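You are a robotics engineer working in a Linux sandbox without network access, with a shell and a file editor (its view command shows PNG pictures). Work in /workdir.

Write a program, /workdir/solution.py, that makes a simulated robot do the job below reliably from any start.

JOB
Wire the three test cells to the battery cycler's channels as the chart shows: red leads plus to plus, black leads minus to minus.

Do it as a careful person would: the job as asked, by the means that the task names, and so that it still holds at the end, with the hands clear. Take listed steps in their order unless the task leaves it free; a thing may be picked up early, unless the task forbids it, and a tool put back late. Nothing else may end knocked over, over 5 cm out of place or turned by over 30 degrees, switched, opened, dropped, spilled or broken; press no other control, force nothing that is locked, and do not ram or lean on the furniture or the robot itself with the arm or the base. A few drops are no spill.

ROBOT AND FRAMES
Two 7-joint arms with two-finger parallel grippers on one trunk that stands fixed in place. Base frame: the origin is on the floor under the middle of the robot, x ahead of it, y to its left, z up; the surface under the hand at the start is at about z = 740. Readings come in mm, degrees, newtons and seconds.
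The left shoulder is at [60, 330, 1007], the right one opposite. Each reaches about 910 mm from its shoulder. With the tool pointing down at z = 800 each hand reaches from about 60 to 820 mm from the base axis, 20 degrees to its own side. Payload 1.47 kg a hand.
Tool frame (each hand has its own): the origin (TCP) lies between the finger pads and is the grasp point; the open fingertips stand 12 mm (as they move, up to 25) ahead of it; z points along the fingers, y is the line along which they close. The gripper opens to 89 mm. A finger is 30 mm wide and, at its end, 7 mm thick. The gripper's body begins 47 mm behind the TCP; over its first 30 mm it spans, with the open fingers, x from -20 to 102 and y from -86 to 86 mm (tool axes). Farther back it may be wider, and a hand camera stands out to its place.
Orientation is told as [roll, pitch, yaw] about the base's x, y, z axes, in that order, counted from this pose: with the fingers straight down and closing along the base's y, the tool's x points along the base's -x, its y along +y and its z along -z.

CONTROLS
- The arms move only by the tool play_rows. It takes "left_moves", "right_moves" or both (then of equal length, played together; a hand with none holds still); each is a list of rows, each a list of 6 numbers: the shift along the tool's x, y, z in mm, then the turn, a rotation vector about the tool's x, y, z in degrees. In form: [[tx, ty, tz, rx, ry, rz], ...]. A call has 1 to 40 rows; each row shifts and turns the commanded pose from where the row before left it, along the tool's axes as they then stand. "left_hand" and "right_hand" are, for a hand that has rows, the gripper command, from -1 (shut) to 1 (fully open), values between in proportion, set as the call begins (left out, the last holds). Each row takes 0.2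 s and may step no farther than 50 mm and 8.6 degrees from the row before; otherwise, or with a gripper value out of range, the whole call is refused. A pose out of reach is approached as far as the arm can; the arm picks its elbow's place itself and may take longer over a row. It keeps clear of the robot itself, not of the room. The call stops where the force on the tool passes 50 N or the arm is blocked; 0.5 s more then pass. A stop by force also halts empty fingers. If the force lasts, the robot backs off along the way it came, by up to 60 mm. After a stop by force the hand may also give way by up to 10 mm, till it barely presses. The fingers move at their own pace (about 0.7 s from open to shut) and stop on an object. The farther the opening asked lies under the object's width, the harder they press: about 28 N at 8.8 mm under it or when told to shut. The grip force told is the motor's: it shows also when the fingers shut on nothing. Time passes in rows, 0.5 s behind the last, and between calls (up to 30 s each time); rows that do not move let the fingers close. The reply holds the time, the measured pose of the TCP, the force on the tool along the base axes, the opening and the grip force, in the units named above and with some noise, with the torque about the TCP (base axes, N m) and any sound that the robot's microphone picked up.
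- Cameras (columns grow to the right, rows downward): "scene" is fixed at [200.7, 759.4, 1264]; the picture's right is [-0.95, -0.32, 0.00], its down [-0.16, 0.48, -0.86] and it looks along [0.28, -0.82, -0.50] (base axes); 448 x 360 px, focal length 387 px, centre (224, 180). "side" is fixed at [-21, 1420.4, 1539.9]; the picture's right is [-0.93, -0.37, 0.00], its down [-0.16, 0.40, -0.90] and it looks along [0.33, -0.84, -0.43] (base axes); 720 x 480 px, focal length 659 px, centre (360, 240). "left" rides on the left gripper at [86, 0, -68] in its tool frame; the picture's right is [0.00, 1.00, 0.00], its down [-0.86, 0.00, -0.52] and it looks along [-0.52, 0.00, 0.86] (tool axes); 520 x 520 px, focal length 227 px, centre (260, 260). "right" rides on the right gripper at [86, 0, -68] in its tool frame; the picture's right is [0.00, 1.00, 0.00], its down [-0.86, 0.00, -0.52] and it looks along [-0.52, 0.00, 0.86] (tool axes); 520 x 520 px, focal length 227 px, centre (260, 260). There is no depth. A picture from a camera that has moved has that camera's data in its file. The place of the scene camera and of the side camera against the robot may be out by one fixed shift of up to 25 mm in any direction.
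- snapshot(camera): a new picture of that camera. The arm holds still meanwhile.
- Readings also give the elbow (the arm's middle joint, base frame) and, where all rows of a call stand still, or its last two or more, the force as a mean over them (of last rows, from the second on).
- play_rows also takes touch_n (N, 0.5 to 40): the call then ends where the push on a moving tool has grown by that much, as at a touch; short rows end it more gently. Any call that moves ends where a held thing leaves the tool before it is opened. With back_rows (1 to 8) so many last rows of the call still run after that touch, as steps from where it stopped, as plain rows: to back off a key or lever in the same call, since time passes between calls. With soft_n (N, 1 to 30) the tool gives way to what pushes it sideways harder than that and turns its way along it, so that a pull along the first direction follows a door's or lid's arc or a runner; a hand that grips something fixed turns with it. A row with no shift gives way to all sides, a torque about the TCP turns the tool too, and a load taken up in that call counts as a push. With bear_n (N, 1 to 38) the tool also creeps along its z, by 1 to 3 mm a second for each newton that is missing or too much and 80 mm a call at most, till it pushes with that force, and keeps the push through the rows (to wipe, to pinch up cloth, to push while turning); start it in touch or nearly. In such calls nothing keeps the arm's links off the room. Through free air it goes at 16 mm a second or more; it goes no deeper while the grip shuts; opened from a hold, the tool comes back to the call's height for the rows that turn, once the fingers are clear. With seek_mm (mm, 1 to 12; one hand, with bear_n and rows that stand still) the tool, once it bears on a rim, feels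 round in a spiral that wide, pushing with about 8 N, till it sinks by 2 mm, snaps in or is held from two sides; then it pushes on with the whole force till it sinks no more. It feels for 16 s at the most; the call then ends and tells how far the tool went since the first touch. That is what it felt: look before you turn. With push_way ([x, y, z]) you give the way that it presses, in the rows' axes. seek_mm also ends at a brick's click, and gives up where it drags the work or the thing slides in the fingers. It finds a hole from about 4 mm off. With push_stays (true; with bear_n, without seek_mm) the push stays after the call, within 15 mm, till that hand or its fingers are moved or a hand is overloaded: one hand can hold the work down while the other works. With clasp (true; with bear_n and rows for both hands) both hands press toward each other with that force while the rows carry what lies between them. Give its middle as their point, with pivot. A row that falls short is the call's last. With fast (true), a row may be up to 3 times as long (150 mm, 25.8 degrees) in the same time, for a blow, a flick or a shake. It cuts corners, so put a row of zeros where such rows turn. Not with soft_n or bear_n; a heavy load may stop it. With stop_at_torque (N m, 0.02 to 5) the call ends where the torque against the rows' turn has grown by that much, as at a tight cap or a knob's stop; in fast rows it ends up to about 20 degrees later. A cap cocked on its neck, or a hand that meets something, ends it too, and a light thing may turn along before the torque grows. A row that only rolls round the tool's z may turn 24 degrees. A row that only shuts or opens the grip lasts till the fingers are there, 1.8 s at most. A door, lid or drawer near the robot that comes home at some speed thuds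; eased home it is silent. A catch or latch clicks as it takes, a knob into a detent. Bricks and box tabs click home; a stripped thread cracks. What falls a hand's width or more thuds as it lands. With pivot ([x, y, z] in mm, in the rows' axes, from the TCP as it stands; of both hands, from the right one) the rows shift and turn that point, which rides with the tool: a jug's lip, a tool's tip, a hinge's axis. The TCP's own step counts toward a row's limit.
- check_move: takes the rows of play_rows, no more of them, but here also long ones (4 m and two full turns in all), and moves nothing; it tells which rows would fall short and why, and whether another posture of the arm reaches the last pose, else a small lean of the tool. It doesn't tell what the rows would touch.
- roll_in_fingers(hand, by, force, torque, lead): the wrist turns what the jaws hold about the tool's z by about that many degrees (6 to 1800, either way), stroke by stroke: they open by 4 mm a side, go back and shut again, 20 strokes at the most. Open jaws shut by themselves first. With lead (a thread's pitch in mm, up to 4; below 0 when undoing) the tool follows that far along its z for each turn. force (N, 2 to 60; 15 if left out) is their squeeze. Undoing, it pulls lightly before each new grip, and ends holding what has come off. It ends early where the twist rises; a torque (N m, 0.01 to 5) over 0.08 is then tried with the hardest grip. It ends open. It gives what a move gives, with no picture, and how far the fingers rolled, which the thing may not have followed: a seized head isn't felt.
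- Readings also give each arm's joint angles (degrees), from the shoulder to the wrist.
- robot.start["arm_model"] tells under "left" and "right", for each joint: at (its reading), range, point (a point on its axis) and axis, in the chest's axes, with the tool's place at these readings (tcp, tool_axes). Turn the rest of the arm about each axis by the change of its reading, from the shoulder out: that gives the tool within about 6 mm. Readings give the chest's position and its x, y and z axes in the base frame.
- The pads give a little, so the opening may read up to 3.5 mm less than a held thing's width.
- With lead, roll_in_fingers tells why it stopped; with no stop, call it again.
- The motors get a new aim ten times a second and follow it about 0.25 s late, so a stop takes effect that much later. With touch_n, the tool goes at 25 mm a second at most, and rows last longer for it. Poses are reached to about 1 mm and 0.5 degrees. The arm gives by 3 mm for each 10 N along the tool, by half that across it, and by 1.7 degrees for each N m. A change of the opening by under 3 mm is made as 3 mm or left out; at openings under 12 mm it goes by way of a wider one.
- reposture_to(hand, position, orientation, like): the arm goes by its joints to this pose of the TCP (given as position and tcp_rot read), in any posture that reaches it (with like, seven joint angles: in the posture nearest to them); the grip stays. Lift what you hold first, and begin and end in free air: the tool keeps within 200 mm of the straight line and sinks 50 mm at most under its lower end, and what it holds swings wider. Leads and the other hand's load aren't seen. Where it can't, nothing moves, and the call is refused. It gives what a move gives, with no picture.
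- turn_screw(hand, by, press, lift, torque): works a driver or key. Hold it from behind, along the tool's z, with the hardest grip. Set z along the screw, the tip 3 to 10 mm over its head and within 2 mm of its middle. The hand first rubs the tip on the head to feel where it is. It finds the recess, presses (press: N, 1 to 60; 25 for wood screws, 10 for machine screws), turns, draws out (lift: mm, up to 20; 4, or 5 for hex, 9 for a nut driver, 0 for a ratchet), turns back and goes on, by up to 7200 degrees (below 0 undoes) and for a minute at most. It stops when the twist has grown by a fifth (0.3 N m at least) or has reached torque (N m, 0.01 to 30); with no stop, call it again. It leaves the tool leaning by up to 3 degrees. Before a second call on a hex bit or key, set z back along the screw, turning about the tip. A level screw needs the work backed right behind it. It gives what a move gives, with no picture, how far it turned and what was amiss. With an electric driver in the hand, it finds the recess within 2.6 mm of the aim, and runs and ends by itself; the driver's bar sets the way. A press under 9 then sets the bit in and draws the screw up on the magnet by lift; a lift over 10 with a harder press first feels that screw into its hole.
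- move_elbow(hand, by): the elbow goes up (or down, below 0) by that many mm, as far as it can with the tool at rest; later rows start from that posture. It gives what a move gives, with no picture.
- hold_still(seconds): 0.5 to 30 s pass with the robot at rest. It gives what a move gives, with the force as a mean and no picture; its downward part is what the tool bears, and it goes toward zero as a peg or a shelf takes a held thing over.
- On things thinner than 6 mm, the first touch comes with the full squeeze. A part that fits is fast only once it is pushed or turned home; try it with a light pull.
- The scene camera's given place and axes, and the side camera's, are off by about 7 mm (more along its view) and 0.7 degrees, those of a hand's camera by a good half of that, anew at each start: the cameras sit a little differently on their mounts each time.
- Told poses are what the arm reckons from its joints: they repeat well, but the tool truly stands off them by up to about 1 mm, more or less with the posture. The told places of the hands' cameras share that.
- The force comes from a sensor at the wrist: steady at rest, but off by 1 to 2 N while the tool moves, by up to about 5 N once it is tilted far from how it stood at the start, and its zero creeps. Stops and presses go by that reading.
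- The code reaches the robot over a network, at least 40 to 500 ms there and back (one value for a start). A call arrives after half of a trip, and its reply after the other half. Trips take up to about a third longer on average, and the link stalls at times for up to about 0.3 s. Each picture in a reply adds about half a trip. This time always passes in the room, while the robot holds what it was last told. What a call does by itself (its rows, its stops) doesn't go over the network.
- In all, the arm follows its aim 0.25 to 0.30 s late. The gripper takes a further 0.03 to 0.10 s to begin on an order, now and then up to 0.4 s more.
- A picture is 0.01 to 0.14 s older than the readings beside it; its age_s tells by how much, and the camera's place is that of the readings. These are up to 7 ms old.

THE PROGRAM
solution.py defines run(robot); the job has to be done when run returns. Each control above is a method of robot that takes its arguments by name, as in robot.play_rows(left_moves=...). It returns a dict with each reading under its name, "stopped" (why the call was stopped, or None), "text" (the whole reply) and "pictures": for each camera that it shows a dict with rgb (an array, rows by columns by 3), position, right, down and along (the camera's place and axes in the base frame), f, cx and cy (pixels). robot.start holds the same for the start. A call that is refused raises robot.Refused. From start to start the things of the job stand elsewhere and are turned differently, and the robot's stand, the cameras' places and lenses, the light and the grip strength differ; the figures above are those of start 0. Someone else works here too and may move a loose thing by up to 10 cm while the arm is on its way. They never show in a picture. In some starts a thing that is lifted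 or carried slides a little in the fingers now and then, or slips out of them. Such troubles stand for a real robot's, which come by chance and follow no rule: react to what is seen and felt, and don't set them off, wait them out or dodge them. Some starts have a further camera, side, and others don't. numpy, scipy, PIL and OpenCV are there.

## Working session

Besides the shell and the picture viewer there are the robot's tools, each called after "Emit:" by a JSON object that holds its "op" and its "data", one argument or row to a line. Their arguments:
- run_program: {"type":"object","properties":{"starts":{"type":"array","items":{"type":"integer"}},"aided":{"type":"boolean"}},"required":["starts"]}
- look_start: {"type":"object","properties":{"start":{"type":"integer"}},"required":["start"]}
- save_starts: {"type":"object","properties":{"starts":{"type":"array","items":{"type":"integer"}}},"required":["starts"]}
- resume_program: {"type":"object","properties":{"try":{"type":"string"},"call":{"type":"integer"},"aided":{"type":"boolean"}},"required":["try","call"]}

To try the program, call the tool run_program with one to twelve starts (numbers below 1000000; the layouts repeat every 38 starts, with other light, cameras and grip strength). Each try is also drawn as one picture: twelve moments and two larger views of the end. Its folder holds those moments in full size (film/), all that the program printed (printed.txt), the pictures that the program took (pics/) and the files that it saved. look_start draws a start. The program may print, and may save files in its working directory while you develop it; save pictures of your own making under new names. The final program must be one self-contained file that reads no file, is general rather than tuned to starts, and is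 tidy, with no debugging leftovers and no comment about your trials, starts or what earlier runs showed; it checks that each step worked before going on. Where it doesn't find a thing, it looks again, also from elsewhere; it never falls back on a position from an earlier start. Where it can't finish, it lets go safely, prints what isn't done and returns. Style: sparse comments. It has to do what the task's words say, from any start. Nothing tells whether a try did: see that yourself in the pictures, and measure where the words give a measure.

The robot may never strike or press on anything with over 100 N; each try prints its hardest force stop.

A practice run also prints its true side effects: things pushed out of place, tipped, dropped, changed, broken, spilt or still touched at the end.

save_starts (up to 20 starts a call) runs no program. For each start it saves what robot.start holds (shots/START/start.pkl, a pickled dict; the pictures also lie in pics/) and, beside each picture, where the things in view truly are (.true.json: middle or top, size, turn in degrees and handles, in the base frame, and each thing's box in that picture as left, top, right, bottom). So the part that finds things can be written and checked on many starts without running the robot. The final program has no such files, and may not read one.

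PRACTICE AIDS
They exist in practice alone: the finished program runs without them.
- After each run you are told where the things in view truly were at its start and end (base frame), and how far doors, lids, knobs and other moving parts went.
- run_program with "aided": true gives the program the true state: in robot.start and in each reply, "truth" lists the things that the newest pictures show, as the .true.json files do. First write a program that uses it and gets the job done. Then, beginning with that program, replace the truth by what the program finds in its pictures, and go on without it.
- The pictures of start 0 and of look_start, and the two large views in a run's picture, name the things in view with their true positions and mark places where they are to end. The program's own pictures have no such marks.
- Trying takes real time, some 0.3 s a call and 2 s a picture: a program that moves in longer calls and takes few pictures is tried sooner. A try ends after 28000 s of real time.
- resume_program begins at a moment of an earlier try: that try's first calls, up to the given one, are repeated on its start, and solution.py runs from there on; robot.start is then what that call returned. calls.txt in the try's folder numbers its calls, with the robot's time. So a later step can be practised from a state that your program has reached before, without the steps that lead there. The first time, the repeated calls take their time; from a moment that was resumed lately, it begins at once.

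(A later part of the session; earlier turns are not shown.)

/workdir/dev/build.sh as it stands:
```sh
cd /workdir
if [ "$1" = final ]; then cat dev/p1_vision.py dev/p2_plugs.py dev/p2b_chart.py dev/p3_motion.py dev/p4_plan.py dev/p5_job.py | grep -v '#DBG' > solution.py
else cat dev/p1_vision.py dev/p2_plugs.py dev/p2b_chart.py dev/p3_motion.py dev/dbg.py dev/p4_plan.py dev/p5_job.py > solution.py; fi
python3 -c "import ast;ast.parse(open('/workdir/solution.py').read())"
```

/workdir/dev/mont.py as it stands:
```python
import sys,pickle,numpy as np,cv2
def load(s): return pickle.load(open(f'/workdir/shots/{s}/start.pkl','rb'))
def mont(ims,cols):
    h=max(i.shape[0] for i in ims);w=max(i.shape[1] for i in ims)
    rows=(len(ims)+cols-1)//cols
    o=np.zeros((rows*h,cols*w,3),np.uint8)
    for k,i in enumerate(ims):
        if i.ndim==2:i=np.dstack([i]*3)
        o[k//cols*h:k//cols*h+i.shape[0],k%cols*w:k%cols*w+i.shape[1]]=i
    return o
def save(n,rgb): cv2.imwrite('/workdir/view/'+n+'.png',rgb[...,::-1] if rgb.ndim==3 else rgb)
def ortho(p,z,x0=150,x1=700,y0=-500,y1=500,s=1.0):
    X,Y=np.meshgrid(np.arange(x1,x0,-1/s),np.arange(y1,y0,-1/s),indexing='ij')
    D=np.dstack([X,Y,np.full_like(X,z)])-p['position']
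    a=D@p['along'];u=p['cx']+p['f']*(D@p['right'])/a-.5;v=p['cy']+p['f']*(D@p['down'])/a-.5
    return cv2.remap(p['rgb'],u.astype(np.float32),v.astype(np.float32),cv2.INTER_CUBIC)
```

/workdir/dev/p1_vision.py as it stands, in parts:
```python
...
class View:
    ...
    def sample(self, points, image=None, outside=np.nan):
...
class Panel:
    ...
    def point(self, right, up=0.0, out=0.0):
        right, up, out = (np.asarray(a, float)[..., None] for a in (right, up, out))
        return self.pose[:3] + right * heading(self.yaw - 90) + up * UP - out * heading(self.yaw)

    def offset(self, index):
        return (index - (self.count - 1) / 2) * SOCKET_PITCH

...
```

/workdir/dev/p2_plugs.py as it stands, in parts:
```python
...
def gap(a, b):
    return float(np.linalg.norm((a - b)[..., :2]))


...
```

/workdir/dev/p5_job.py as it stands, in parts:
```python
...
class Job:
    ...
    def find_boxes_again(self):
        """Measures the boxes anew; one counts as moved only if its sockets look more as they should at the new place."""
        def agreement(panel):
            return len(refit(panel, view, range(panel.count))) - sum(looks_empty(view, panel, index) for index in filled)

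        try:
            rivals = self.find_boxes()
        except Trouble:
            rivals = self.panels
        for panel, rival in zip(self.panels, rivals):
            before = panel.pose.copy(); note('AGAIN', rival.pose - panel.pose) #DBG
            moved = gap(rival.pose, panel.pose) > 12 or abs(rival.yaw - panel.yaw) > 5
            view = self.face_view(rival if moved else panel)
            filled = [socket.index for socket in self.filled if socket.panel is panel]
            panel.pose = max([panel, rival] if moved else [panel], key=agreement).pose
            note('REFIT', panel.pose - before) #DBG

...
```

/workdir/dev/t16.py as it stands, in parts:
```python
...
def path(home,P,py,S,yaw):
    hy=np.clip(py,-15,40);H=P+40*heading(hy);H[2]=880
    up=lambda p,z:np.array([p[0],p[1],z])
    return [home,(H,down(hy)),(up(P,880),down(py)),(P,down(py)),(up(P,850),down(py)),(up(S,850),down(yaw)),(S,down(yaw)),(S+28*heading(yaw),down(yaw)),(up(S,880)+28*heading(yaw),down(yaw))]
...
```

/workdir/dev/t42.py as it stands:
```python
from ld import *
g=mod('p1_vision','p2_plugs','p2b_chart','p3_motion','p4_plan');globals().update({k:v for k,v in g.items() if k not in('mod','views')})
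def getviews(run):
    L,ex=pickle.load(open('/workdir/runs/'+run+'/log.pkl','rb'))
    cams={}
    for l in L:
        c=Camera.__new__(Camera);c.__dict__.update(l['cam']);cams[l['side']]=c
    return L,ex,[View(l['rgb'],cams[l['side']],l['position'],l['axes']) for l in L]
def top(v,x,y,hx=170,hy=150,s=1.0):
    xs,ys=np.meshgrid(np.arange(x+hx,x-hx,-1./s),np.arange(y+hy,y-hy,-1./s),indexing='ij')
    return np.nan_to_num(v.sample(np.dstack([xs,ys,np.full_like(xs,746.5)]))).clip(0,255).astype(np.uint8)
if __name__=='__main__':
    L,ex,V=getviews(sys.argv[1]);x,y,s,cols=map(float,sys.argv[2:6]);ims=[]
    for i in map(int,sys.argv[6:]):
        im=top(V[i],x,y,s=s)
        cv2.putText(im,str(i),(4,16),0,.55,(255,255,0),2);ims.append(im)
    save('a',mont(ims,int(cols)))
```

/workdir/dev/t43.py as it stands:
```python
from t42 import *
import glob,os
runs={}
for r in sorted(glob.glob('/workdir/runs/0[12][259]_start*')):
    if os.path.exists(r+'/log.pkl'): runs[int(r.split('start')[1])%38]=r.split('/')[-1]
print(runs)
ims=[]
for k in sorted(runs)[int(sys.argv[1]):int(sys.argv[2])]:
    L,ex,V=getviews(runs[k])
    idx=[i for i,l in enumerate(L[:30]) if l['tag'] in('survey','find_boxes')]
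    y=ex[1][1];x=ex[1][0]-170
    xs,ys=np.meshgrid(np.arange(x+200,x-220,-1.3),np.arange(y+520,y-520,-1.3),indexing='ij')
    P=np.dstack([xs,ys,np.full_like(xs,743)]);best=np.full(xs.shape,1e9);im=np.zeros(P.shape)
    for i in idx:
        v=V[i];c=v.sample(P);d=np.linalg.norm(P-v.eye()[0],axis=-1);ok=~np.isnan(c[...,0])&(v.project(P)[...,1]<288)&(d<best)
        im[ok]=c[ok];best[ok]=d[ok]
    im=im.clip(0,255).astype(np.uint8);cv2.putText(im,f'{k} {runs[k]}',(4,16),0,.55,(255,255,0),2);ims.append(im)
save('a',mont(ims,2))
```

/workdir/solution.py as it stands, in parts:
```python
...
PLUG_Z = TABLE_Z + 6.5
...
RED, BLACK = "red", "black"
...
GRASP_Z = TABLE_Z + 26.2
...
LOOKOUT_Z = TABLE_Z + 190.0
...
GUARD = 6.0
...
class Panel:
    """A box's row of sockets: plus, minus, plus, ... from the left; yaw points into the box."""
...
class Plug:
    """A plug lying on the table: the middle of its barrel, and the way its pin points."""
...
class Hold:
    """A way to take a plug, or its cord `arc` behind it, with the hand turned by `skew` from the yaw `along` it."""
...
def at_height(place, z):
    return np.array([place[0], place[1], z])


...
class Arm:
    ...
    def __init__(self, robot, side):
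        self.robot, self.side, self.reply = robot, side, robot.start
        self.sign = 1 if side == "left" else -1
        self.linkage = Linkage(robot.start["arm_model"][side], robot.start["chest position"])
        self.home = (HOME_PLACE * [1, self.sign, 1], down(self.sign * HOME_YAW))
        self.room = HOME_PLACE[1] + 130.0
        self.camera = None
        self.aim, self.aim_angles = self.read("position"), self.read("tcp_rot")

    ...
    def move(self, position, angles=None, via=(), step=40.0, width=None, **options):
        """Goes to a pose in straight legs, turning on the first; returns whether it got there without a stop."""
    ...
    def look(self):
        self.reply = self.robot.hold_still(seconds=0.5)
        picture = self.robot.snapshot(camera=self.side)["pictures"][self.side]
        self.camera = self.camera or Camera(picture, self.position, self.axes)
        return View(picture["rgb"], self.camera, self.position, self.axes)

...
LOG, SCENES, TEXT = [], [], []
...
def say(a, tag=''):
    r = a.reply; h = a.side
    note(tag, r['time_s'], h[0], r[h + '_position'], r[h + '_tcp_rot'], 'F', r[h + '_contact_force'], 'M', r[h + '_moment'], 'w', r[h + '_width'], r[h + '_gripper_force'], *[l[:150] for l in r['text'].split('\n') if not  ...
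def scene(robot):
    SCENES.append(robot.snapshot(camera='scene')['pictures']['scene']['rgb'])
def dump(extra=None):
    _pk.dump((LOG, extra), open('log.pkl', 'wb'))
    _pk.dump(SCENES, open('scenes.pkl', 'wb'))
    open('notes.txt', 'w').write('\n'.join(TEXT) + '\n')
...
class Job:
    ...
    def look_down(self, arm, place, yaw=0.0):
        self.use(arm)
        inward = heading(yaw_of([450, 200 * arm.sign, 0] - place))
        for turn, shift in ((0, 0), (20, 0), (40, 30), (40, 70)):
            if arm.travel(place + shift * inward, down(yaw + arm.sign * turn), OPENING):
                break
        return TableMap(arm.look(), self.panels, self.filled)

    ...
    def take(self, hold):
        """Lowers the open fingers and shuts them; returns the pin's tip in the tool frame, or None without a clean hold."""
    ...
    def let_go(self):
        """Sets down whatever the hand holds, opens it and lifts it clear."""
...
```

View /workdir/view/a.png

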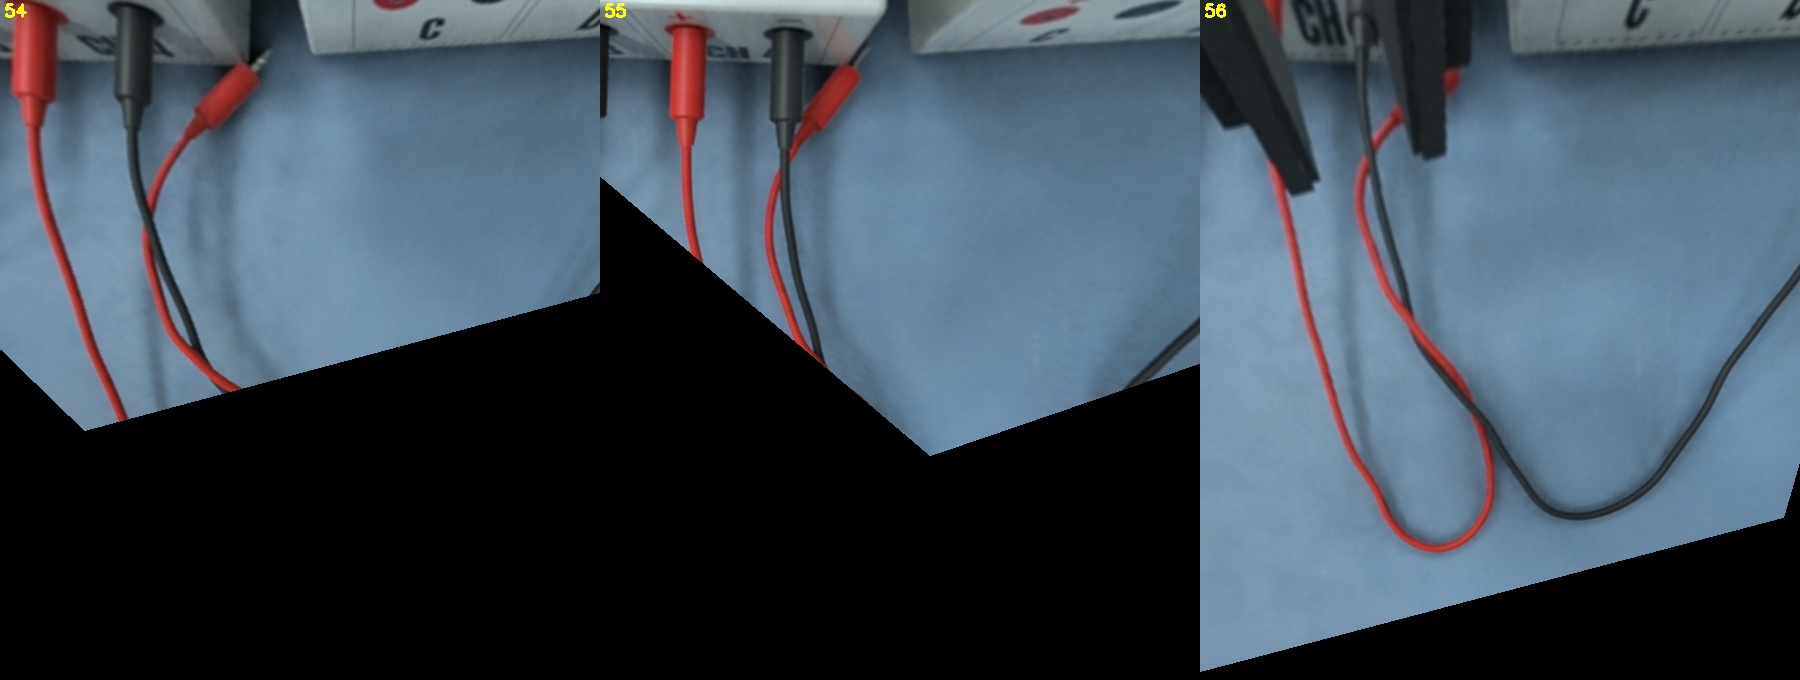

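```bash
cd /workdir; cat > dev/x1.py <<'E'


def setup(robot):
    robot.start.setdefault("arm_model", ARM_MODEL)
    job = Job(robot)
    job.panels = [Panel(4, [612.8, 185.9, 789.8, 17.5]), Panel(8, [562.1, -89.7, 790.7, -1.8]), Panel(4, [569.5, -380.4, 790.2, 3.6])]
    job.arms[0].room, job.arms[1].room = 630, 825
    job.arm = arm = job.arms[1]
    arm.look(); arm.camera.correction = np.array([-0.6, -1.3, 6.6, -.4, -.2, .2])
    return job, arm


def run(robot):
    job, arm = setup(robot)
    try:
        plug = Plug(RED, [543.2, -245.1], -32.9)
        hold = Hold(plug, np.array([316.5, -248.5, PLUG_Z]), -90.0, 0, 230.0)
        print(job.take(hold), arm.width)
        for p in ([330, -250, 50], [345, -250, 100], [370, -250, 150], [400, -250, 200], [420, -250, 230], [420, -290, 200], [380, -300, 150], [340, -280, 80], [320, -260, 10]):
            ok = arm.move(np.array([p[0], p[1], GRASP_Z + p[2]]), touch_n=GUARD)
            say(arm, 'hoist'); scene(robot); arm.look()
        job.resting_pose = (at_height(arm.aim, GRASP_Z), arm.aim_angles)
        job.let_go()
        job.look_down(arm, np.array([450, -260, LOOKOUT_Z]))
        job.look_down(arm, np.array([360, -260, LOOKOUT_Z]))
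    finally:
        dump([p.pose for p in job.panels]); print('\n'.join(TEXT))
E
python3 - <<'E'
import pickle,glob
f=sorted(glob.glob('/workdir/shots/*/start.pkl'))
print(len(f),[x.split('/')[-2] for x in f])
s=pickle.load(open(f[0],'rb'))
import numpy as np
m={k:{a:np.array(b).tolist() for a,b in v.items()} for k,v in s['arm_model'].items() if k in('left','right')}
open('/workdir/dev/armmodel.py','w').write('\nARM_MODEL = '+repr(m)+'\n')
E
sh dev/build.sh; cat dev/armmodel.py dev/x1.py >> solution.py
```

```text
20 ['0', '1', '10', '11', '12', '13', '14', '15', '16', '17', '18', '19', '2', '3', '4', '5', '6', '7', '8', '9']
```

Emit:
{"op": "resume_program", "data": {
  "try": "025_start101",
  "call": 339
}}

```text
start 101: the program ran to its end; ended at 715 s after 53 calls; force stops 0; side effects: none; picture: runs/027_start101/film.png
truly, at the start (base frame, mm): red test lead middle [384.0, 316.0, 743.0]; red banana plug middle [520.0, 257.0, 746.0], turned -124.0 degrees; red banana plug middle [491.0, 214.0, 746.0], turned -124.0 degrees; black test lead middle [314.0, 170.0, 743.0]; black banana plug middle [454.0, 119.0, 746.0], turned -120.0 degrees; black banana plug middle [428.0, 74.0, 746.0], turned -120.0 degrees; red test lead middle [297.0, -45.0, 743.0]; red banana plug middle [444.0, -24.0, 746.0], turned -92.0 degrees; red banana plug middle [443.0, -76.0, 746.0], turned -92.0 degrees; black test lead middle [345.0, -174.0, 743.0]; black banana plug middle [483.0, -120.0, 746.0], turned -79.0 degrees; black banana plug middle [493.0, -171.0, 746.0], turned -79.0 degrees; red test lead middle [334.0, -306.0, 744.0]; red banana plug middle [471.0, -251.0, 746.0], turned -82.0 degrees; red banana plug middle [484.0, -302.0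, 746.0], turned -79.0 degrees; black test lead middle [314.0, -335.0, 743.0]
truly, at the end (base frame, mm): red test lead middle [455.0, 123.0, 764.0]; red banana plug middle [554.0, 44.0, 790.0], turned -92.0 degrees; red banana plug middle [606.0, 164.0, 790.0], turned -73.0 degrees; black test lead middle [451.0, 84.0, 762.0]; black banana plug middle [618.0, 128.0, 790.0], turned -73.0 degrees; black banana plug middle [553.0, 6.0, 790.0], turned -92.0 degrees; red test lead middle [456.0, 66.0, 769.0]; red banana plug middle [583.0, 236.0, 790.0], turned -72.0 degrees; red banana plug middle [550.0, -108.0, 790.0], turned -92.0 degrees; black test lead middle [474.0, 25.0, 774.0]; black banana plug middle [548.0, -146.0, 790.0], turned -92.0 degrees; black banana plug middle [595.0, 200.0, 790.0], turned -72.0 degrees; red test lead middle [406.0, -237.0, 765.0]; red banana plug middle [547.0, -184.0, 790.0], turned -92.0 degrees; red banana plug middle [533.0, -235.0, 749.0], turned -111.0 degrees; black test lead middle [420.0, -332.0, 765.0]
[-31.9   0.   18.8] 3.6
[pic 0 right setup t=629]
down 639.4 r [316.8, -248.2, 765.6] [0.0, 0.4, -90.0] F [0.4, -0.7, 2.0] M [0.07, -0.03, 0.0] w 13.6 0.2
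held 640.7 r [317.1, -248.2, 765.3] [0.2, 0.5, -90.1] F [2.5, 0.5, 1.4] M [0.08, -0.1, -0.05] w 3.6 25.3
hoist 643.8 r [328.9, -249.3, 815.9] [0.0, 0.4, -90.0] F [-0.4, -0.4, -0.2] M [0.04, -0.03, -0.01] w 3.2 25.1
[pic 1 right run t=646]
hoist 649.3 r [344.8, -249.4, 865.7] [0.0, 0.4, -90.0] F [-0.3, -0.3, -0.2] M [0.04, -0.04, 0.0] w 3.2 25.0
[pic 2 right run t=651]
hoist 655.0 r [369.7, -249.3, 916.1] [0.0, 0.4, -90.0] F [-0.3, -0.2, -0.2] M [0.04, -0.03, 0.01] w 3.2 24.5
[pic 3 right run t=657]
hoist 660.8 r [400.0, -249.9, 965.4] [0.0, 0.4, -90.0] F [0.0, -0.1, -0.7] M [0.05, -0.05, 0.01] w 3.2 24.7
[pic 4 right run t=663]
hoist 665.7 r [420.0, -249.7, 995.7] [0.0, 0.4, -90.0] F [0.6, 0.1, -1.9] M [0.05, -0.01, 0.0] w 3.2 24.5
[pic 5 right run t=668]
hoist 671.2 r [420.5, -290.2, 966.0] [0.0, 0.4, -90.1] F [-0.1, 0.1, 0.0] M [0.01, -0.02, 0.01] w 3.2 24.4
[pic 6 right run t=673]
hoist 677.3 r [379.6, -299.8, 915.3] [0.0, 0.4, -90.1] F [-0.3, -0.1, -0.2] M [0.04, -0.02, 0.01] w 3.2 24.4
[pic 7 right run t=679]
hoist 684.0 r [340.0, -279.7, 846.1] [-0.1, 0.4, -90.0] F [-0.3, -0.3, 0.3] M [0.04, 0.01, 0.01] w 2.8 25.2
[pic 8 right run t=686]
hoist 690.5 r [319.7, -260.4, 775.7] [0.0, 0.4, -90.0] F [-0.1, -0.2, 0.2] M [0.04, -0.01, 0.0] w 2.4 25.1
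[pic 9 right run t=692]
risen 702.9 r [319.6, -258.7, 879.6] [0.0, 0.4, -90.0] F [-0.3, -0.1, -0.1] M [0.03, -0.05, 0.0] w 21.6 0.1
[pic 10 right run t=710]
[pic 11 right run t=714]
```

```bash
cd /workdir/dev; cat > xs.py <<'E'
from t42 import *
run=sys.argv[1];x0,y0,x1,y1=map(int,sys.argv[2:6]);sc=float(sys.argv[6])
S=pickle.load(open('/workdir/runs/'+run+'/scenes.pkl','rb'))
ims=[cv2.resize(np.asarray(s)[y0:y1,x0:x1],None,fx=sc,fy=sc,interpolation=cv2.INTER_CUBIC) for s in S]
L,ex,V=getviews(run)
h,w=ims[0].shape[:2]
for v in V[-2:]: ims.append(cv2.resize(top(v,430,-260,s=1.5),(w,h)))
save('a',mont(ims,4))
E
python3 xs.py 027_start101 130 0 400 240 1.7
```

```text
(no output)
```

View /workdir/view/a.png

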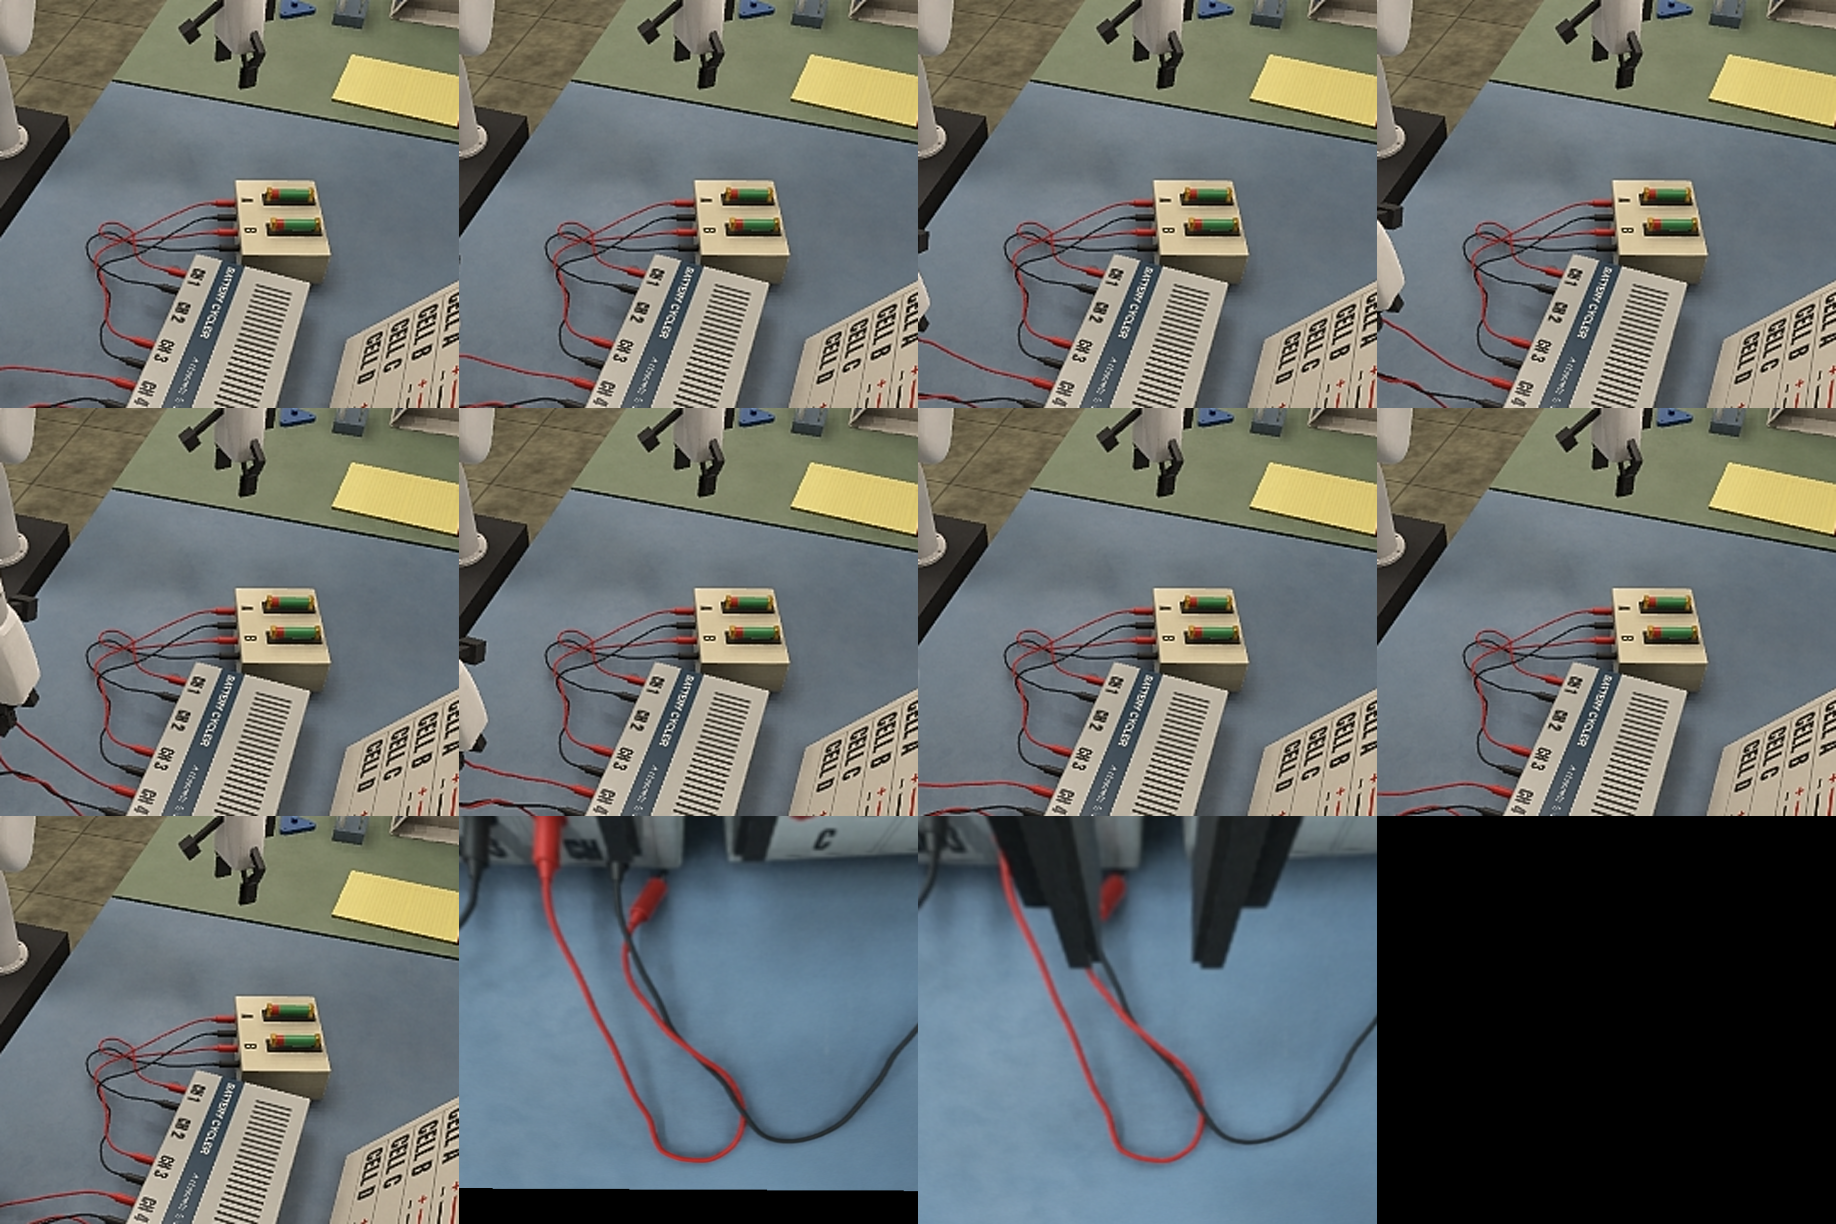

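```bash
cd /workdir/dev; python3 t43.py 19 29 >/dev/null
```

```text
(no output)
```

View /workdir/view/a.png

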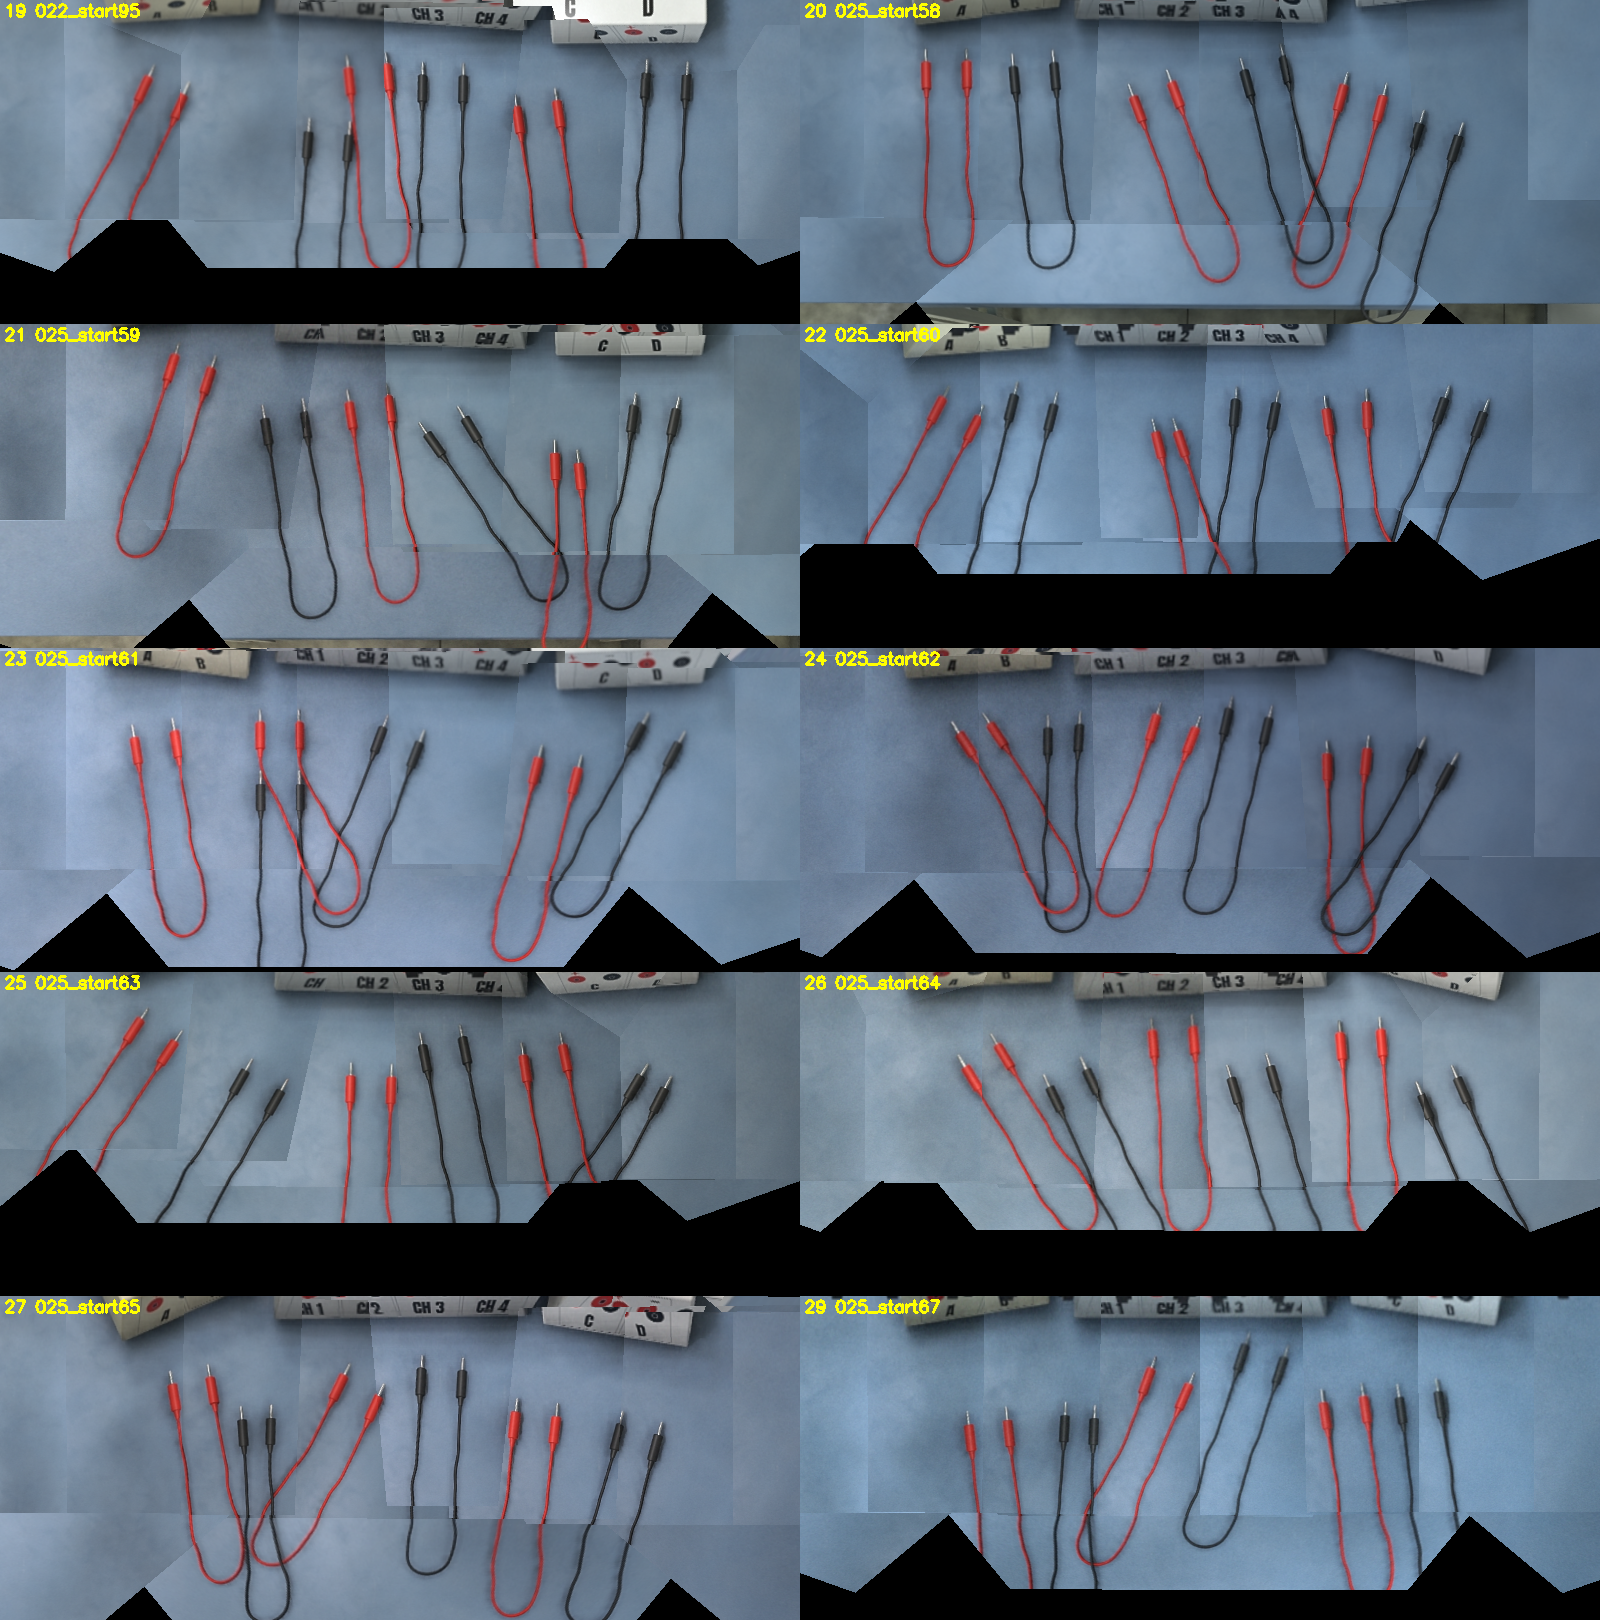

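```bash
cd /workdir; for r in runs/019_* runs/022_* runs/025_*; do [ -f $r/notes.txt ] && awk -v r=$r '/^=====/{if(n)s=s" "n;n=0} /^SHIFT/{n++} /^BAD/{n++} END{if(n)s=s" "n; print r":"s}' $r/notes.txt; done | sed 's/runs\///' | tr '\n' ';'; echo; grep -c "" dev/p5_job.py; grep -h "^drawn" runs/019_*/notes.txt runs/022_*/notes.txt runs/025_start{58,59,60,61,62,64,65,67,103}/notes.txt | grep -c stopped;  grep -h "^drawn" runs/019_*/notes.txt runs/022_*/notes.txt runs/025_start{58,59,60,61,62,64,65,67,103}/notes.txt | wc -l
```

```text
019_start10: 1;019_start17: 1 1 1;019_start18: 1 1;019_start2: 1;019_start4: 1 1 1 1 1 1;019_start45: 1 1 1;019_start51: 1 1 1;019_start54: 1 1 1;019_start6:;019_start7: 1 4 1;019_start8: 1;019_start9: 1 1 1 5 1;022_start76: 1 1 1;022_start77: 1;022_start79: 1 5;022_start81: 1;022_start85: 1 1 1;022_start87: 1 3 1;022_start88: 2 2 1;022_start89: 1 1 1;022_start90: 1 1 2 2;022_start91: 1 5;022_start92: 1 1 2;022_start95: 1 1 1 1;025_start101: 1 7 7 7 7 5;025_start103: 2 1 1;025_start25: 1 3;025_start58: 1 2;025_start59: 1 1;025_start60:;025_start61: 1 1;025_start62: 1;025_start63: 1 7 7 7 7 7 7 7 7 6;025_start64: 1 1 3;025_start65: 3 1 1;025_start67: 1 1;
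486
6
106
```

```bash
cd /workdir; grep -n "def looks_empty" -A14 dev/p1_vision.py; grep -h "^drawn" runs/025_start{63,101,25}/notes.txt | cut -c1-135 | awk '{print $2,$4,$5,$6,$11,$12,$13,$19,$21}' | head -70; cat runs/025_start63/printed.txt
```

```text
296:def looks_empty(view, panel, index):
297-    """Whether the light face shows where the barrel of a plug in this socket would hide it."""
298-    middle, beside = (view.sample(panel.point(panel.offset(index) + np.c_[aside], 0.0, np.arange(8, 13)))[..., 1]
299-                      for aside in (np.arange(-5, 6), [-14, 14]))
300-    return np.percentile(middle, 35) > 0.76 * np.percentile(beside, 75)
301-
302-
303-def table_end(view, sign):
304-    """How far to the left (sign 1) or right (-1) the table top shows; a wall may stand just beyond."""
305-    xs, ys = np.meshgrid(np.arange(300, 800, 5.0), np.arange(250, 1000, 5.0))
306-    points = np.dstack([xs, sign * ys, np.full_like(xs, TABLE_Z)])
307-    tint = warmth(view.sample(points))
308-    below = np.linalg.norm((points - view.eye()[0])[..., :2], axis=-1) < 90
309-    bare = np.abs(tint - np.nanmedian(tint[below])) < 0.12
310-    return ys[bare.sum(1) >= 12, 0].max(initial=0.0)
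388.3 [468.8, -198.8, 773.3] [0.0, 0.3, -0.6] 12.9 
613.4 [409.8, -256.6, 775.6] [3.9, 0.9, -0.1] 3.7 stopped
642.6 [416.4, -255.7, 775.5] [3.5, 0.7, 0.0] 3.1 stopped
671.6 [417.1, -256.8, 776.1] [2.9, 0.2, 0.1] 3.1 stopped
700.4 [426.2, -252.3, 776.6] [2.6, 0.7, -0.2] 3.1 stopped
753.4 [425.4, -251.4, 775.7] [2.9, 0.0, -0.4] 3.1 stopped
782.8 [400.7, -273.3, 775.8] [3.2, 1.2, -0.4] 3.1 stopped
812.2 [450.8, -240.7, 775.1] [3.4, 0.5, -0.2] 4.1 stopped
841.2 [389.9, -272.3, 774.7] [3.4, 0.9, 0.0] 3.1 stopped
870.8 [408.5, -266.8, 775.1] [3.5, 0.5, 0.4] 3.1 stopped
901.7 [408.2, -264.9, 775.1] [4.0, 0.7, 0.3] 3.1 stopped
932.5 [397.3, -265.2, 774.6] [3.7, 1.0, 0.1] 3.1 stopped
1006.1 [480.9, -231.2, 774.7] [2.3, 1.2, -2.0] 3.1 stopped
1037.0 [399.2, -267.9, 775.1] [2.9, 0.5, -0.3] 3.7 stopped
1068.7 [399.6, -269.9, 775.6] [3.6, 1.2, 0.3] 3.7 stopped
1099.9 [423.8, -250.4, 775.2] [3.7, 0.8, 0.4] 4.1 stopped
1131.1 [378.3, -277.5, 775.2] [3.7, 1.0, -0.1] 3.7 stopped
1165.9 [381.3, -281.4, 775.5] [3.6, 1.1, -0.2] 3.7 stopped
1236.2 [374.9, -293.1, 774.7] [3.1, 1.5, -0.2] 3.7 stopped
1266.1 [381.8, -282.3, 775.2] [3.6, 1.3, 0.4] 3.7 stopped
1311.0 [471.8, -232.9, 775.0] [2.5, 0.5, -0.6] 3.1 stopped
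1339.8 [367.3, -302.6, 774.8] [3.8, 2.0, -0.8] 4.1 stopped
1410.6 [450.7, -243.6, 774.9] [3.3, 1.3, -0.2] 3.1 stopped
1442.3 [407.6, -270.0, 775.2] [3.8, 1.5, 0.4] 3.7 stopped
1472.4 [432.2, -251.7, 775.5] [3.4, 1.3, 0.2] 4.1 stopped
1502.2 [450.8, -245.4, 775.5] [3.5, 1.6, 0.0] 3.1 stopped
1533.6 [480.6, -235.2, 774.3] [3.1, 1.8, -1.2] 3.1 stopped
1563.9 [376.2, -300.9, 775.2] [3.2, 1.4, -0.2] 3.7 stopped
1636.9 [453.5, -246.8, 775.3] [3.1, 1.0, -0.2] 3.1 stopped
1684.8 [476.7, -241.1, 774.0] [0.7, 1.4, -0.9] 3.1 stopped
1730.9 [476.1, -237.1, 774.2] [0.8, 0.2, -1.3] 3.1 stopped
1778.4 [475.7, -235.7, 773.8] [1.3, 0.2, -0.8] 3.1 stopped
1849.3 [440.9, -251.7, 775.4] [3.7, 1.0, -0.2] 3.7 stopped
1879.4 [397.3, -269.5, 775.7] [2.7, 0.4, -0.1] 3.7 stopped
1960.2 [327.6, -398.9, 773.6] [2.0, 1.5, -0.6] 3.7 heard:
2000.4 [513.8, -343.7, 773.1] [0.2, -0.3, -0.6] 12.9 
2055.3 [484.8, -361.8, 773.4] [0.5, -0.4, -1.4] 12.9 
2085.9 [493.7, -309.4, 773.4] [0.6, -0.3, -1.0] 12.9 
2114.8 [514.7, -365.8, 773.0] [0.5, 0.1, -0.8] 12.9 
2144.9 [512.8, -313.1, 773.8] [0.3, -0.4, -0.9] 12.9 
2175.2 [447.1, -350.0, 773.2] [0.4, -0.2, -0.7] 12.9 
2205.9 [521.6, -316.1, 772.8] [0.2, -0.1, -1.0] 12.9 
2237.8 [511.1, -355.6, 773.4] [0.4, -0.4, -1.1] 12.9 
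2294.1 [445.1, -319.3, 773.3] [0.3, -0.2, -0.7] 12.9 
2327.1 [348.8, -341.8, 773.8] [0.8, -0.2, -1.5] 12.9 
2361.4 [464.6, -303.9, 772.3] [0.3, -0.4, -1.2] 12.9 
2390.5 [501.1, -353.8, 773.3] [0.2, 0.0, -1.1] 12.9 
2424.0 [299.6, -218.2, 773.3] [0.6, -0.3, -0.5] 2.7 
2459.4 [505.1, -342.8, 774.0] [0.3, -0.2, -0.9] 4.1 
445.4 [467.4, -197.5, 773.2] [0.6, -0.3, 0.5] 12.8 
682.3 [483.0, -228.0, 774.5] [1.2, 0.8, -0.6] 2.8 stopped
715.0 [411.7, -264.1, 775.7] [3.0, 0.9, 1.0] 3.2 stopped
748.0 [418.3, -254.1, 775.8] [3.3, 0.7, 1.0] 3.2 stopped
803.6 [384.1, -279.1, 774.9] [2.3, 1.2, 1.0] 5.2 stopped
867.9 [420.2, -259.2, 776.6] [2.3, 1.0, 0.7] 3.2 stopped
901.3 [421.5, -255.8, 776.9] [2.2, 0.9, 0.7] 3.2 stopped
957.9 [386.4, -278.4, 775.5] [2.5, 1.5, 0.8] 4.4 stopped
992.6 [412.0, -261.4, 775.0] [3.1, 1.2, 0.8] 3.2 stopped
1026.7 [412.3, -259.0, 775.4] [2.8, 1.0, 0.7] 3.2 stopped
1134.5 [382.7, -277.2, 774.3] [2.3, 1.3, 0.5] 4.4 stopped
1172.0 [411.2, -262.8, 775.1] [3.0, 1.0, 1.2] 3.6 stopped
1229.2 [484.5, -224.1, 774.0] [2.6, 0.0, -0.9] 3.2 stopped
1262.5 [433.9, -252.1, 774.8] [2.5, 1.8, 1.3] 4.8 stopped
1296.2 [459.8, -239.6, 775.6] [2.0, 1.1, 0.8] 3.6 stopped
1354.2 [441.5, -247.0, 775.7] [2.3, 1.6, 1.1] 4.4 stopped
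1389.0 [442.4, -248.6, 775.7] [2.3, 1.6, 0.9] 4.4 stopped
1470.2 [385.7, -279.4, 775.2] [2.8, 1.6, 0.3] 5.6 stopped
1504.8 [416.3, -268.6, 774.6] [2.6, 1.4, 0.8] 3.6 stopped
1539.8 [397.4, -283.4, 774.5] [3.5, 1.8, 0.8] 4.0 stopped
1600.7 [397.3, -284.1, 775.6] [3.1, 1.8, 1.0] 3.6 stopped
Trouble with cell D +: a red plug couldn't be got clear of the cords.
Trouble with cell D +: a red plug couldn't be got clear of the cords.
Trouble with cell D +: a red plug couldn't be got clear of the cords.
Trouble with cell D +: a red plug couldn't be got clear of the cords.
Trouble with cell D +: a red plug couldn't be got clear of the cords.
Trouble with cell D +: a red plug couldn't be got clear of the cords.
Trouble with cell D +: a red plug couldn't be got clear of the cords.
Trouble with cell D +: a red plug couldn't be got clear of the cords.
The plug has come out of CH 4 -.
Trouble with CH 4 -: a black plug wasn't found.
Trouble with CH 4 -: a black plug wasn't found.
Trouble with CH 4 -: a black plug wasn't found.
Not done: no plug in CH 4 -.
shifts 63 alarms 0 bad 0 pics 342 margin 57
```

```bash
cd /workdir; grep -n "heard" runs/025_start63/notes.txt | grep -v "heard: snap" | cut -c1-250; grep -ho "heard: .*" runs/0{19,22,25}*/notes.txt | sort | uniq -c; python3 - <<'E'
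import pickle,sys
sys.path.insert(0,'/workdir/dev')
from mont import *
S=pickle.load(open('/workdir/runs/025_start63/scenes.pkl','rb'))
print(len(S))
save('a',mont(S[45:63],6))
E
```

```text
575:drawn 1960.2 r [327.6, -398.9, 773.6] [0.1, 0.0, 33.9] F [2.0, 1.5, -0.6] M [0.08, -0.04, -0.02] w 3.7 27.9 heard: pop
      1 heard: pop
    422 heard: snap
     10 heard: snap stops so far: 1, the hardest at 50 N
63
```

View /workdir/view/a.png

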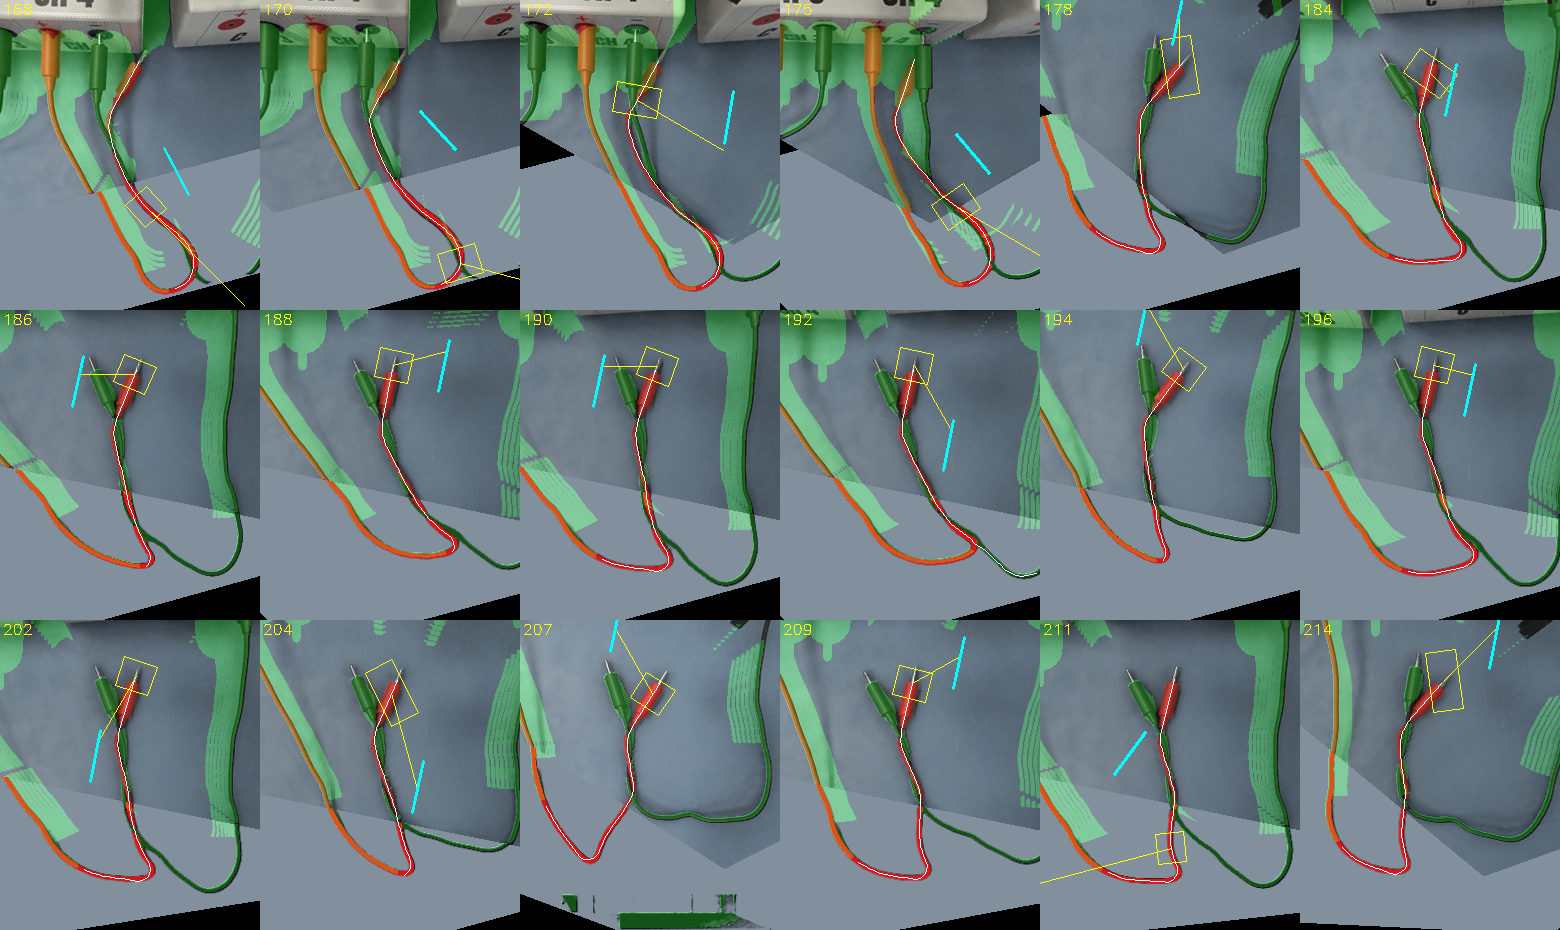

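```bash
cd /workdir/dev; cat > t44.py <<'E'
from t42 import *
def strip(v,panel,index,s=3):
    outs,as_=np.meshgrid(np.arange(-8,62,1/s),np.arange(-16,16,1/s),indexing='ij')
    return np.nan_to_num(v.sample(panel.point(panel.offset(index)+as_,0.0,outs))).clip(0,255).astype(np.uint8)
if __name__=='__main__':
    ims=[]
    for run in sys.argv[1:]:
        L,ex,V=getviews(run);P=Panel(8,ex[1])
        for i,l in enumerate(L):
            if l['tag']=='face_view' and gap(l['position'],P.point(0,0,60))<20:
                im=np.hstack([strip(V[i],P,k) for k in (6,7)])
                for o in (0,35): cv2.line(im,(0,(8+o)*3),(12,(8+o)*3),(255,255,0))
                cv2.putText(im,f'{run[9:]} {i}',(4,200),0,.5,(255,255,0),1);ims.append(im)
    save('a',mont(ims,8))
E
python3 t44.py 025_start63 025_start101 025_start25
```

```text
(no output)
```

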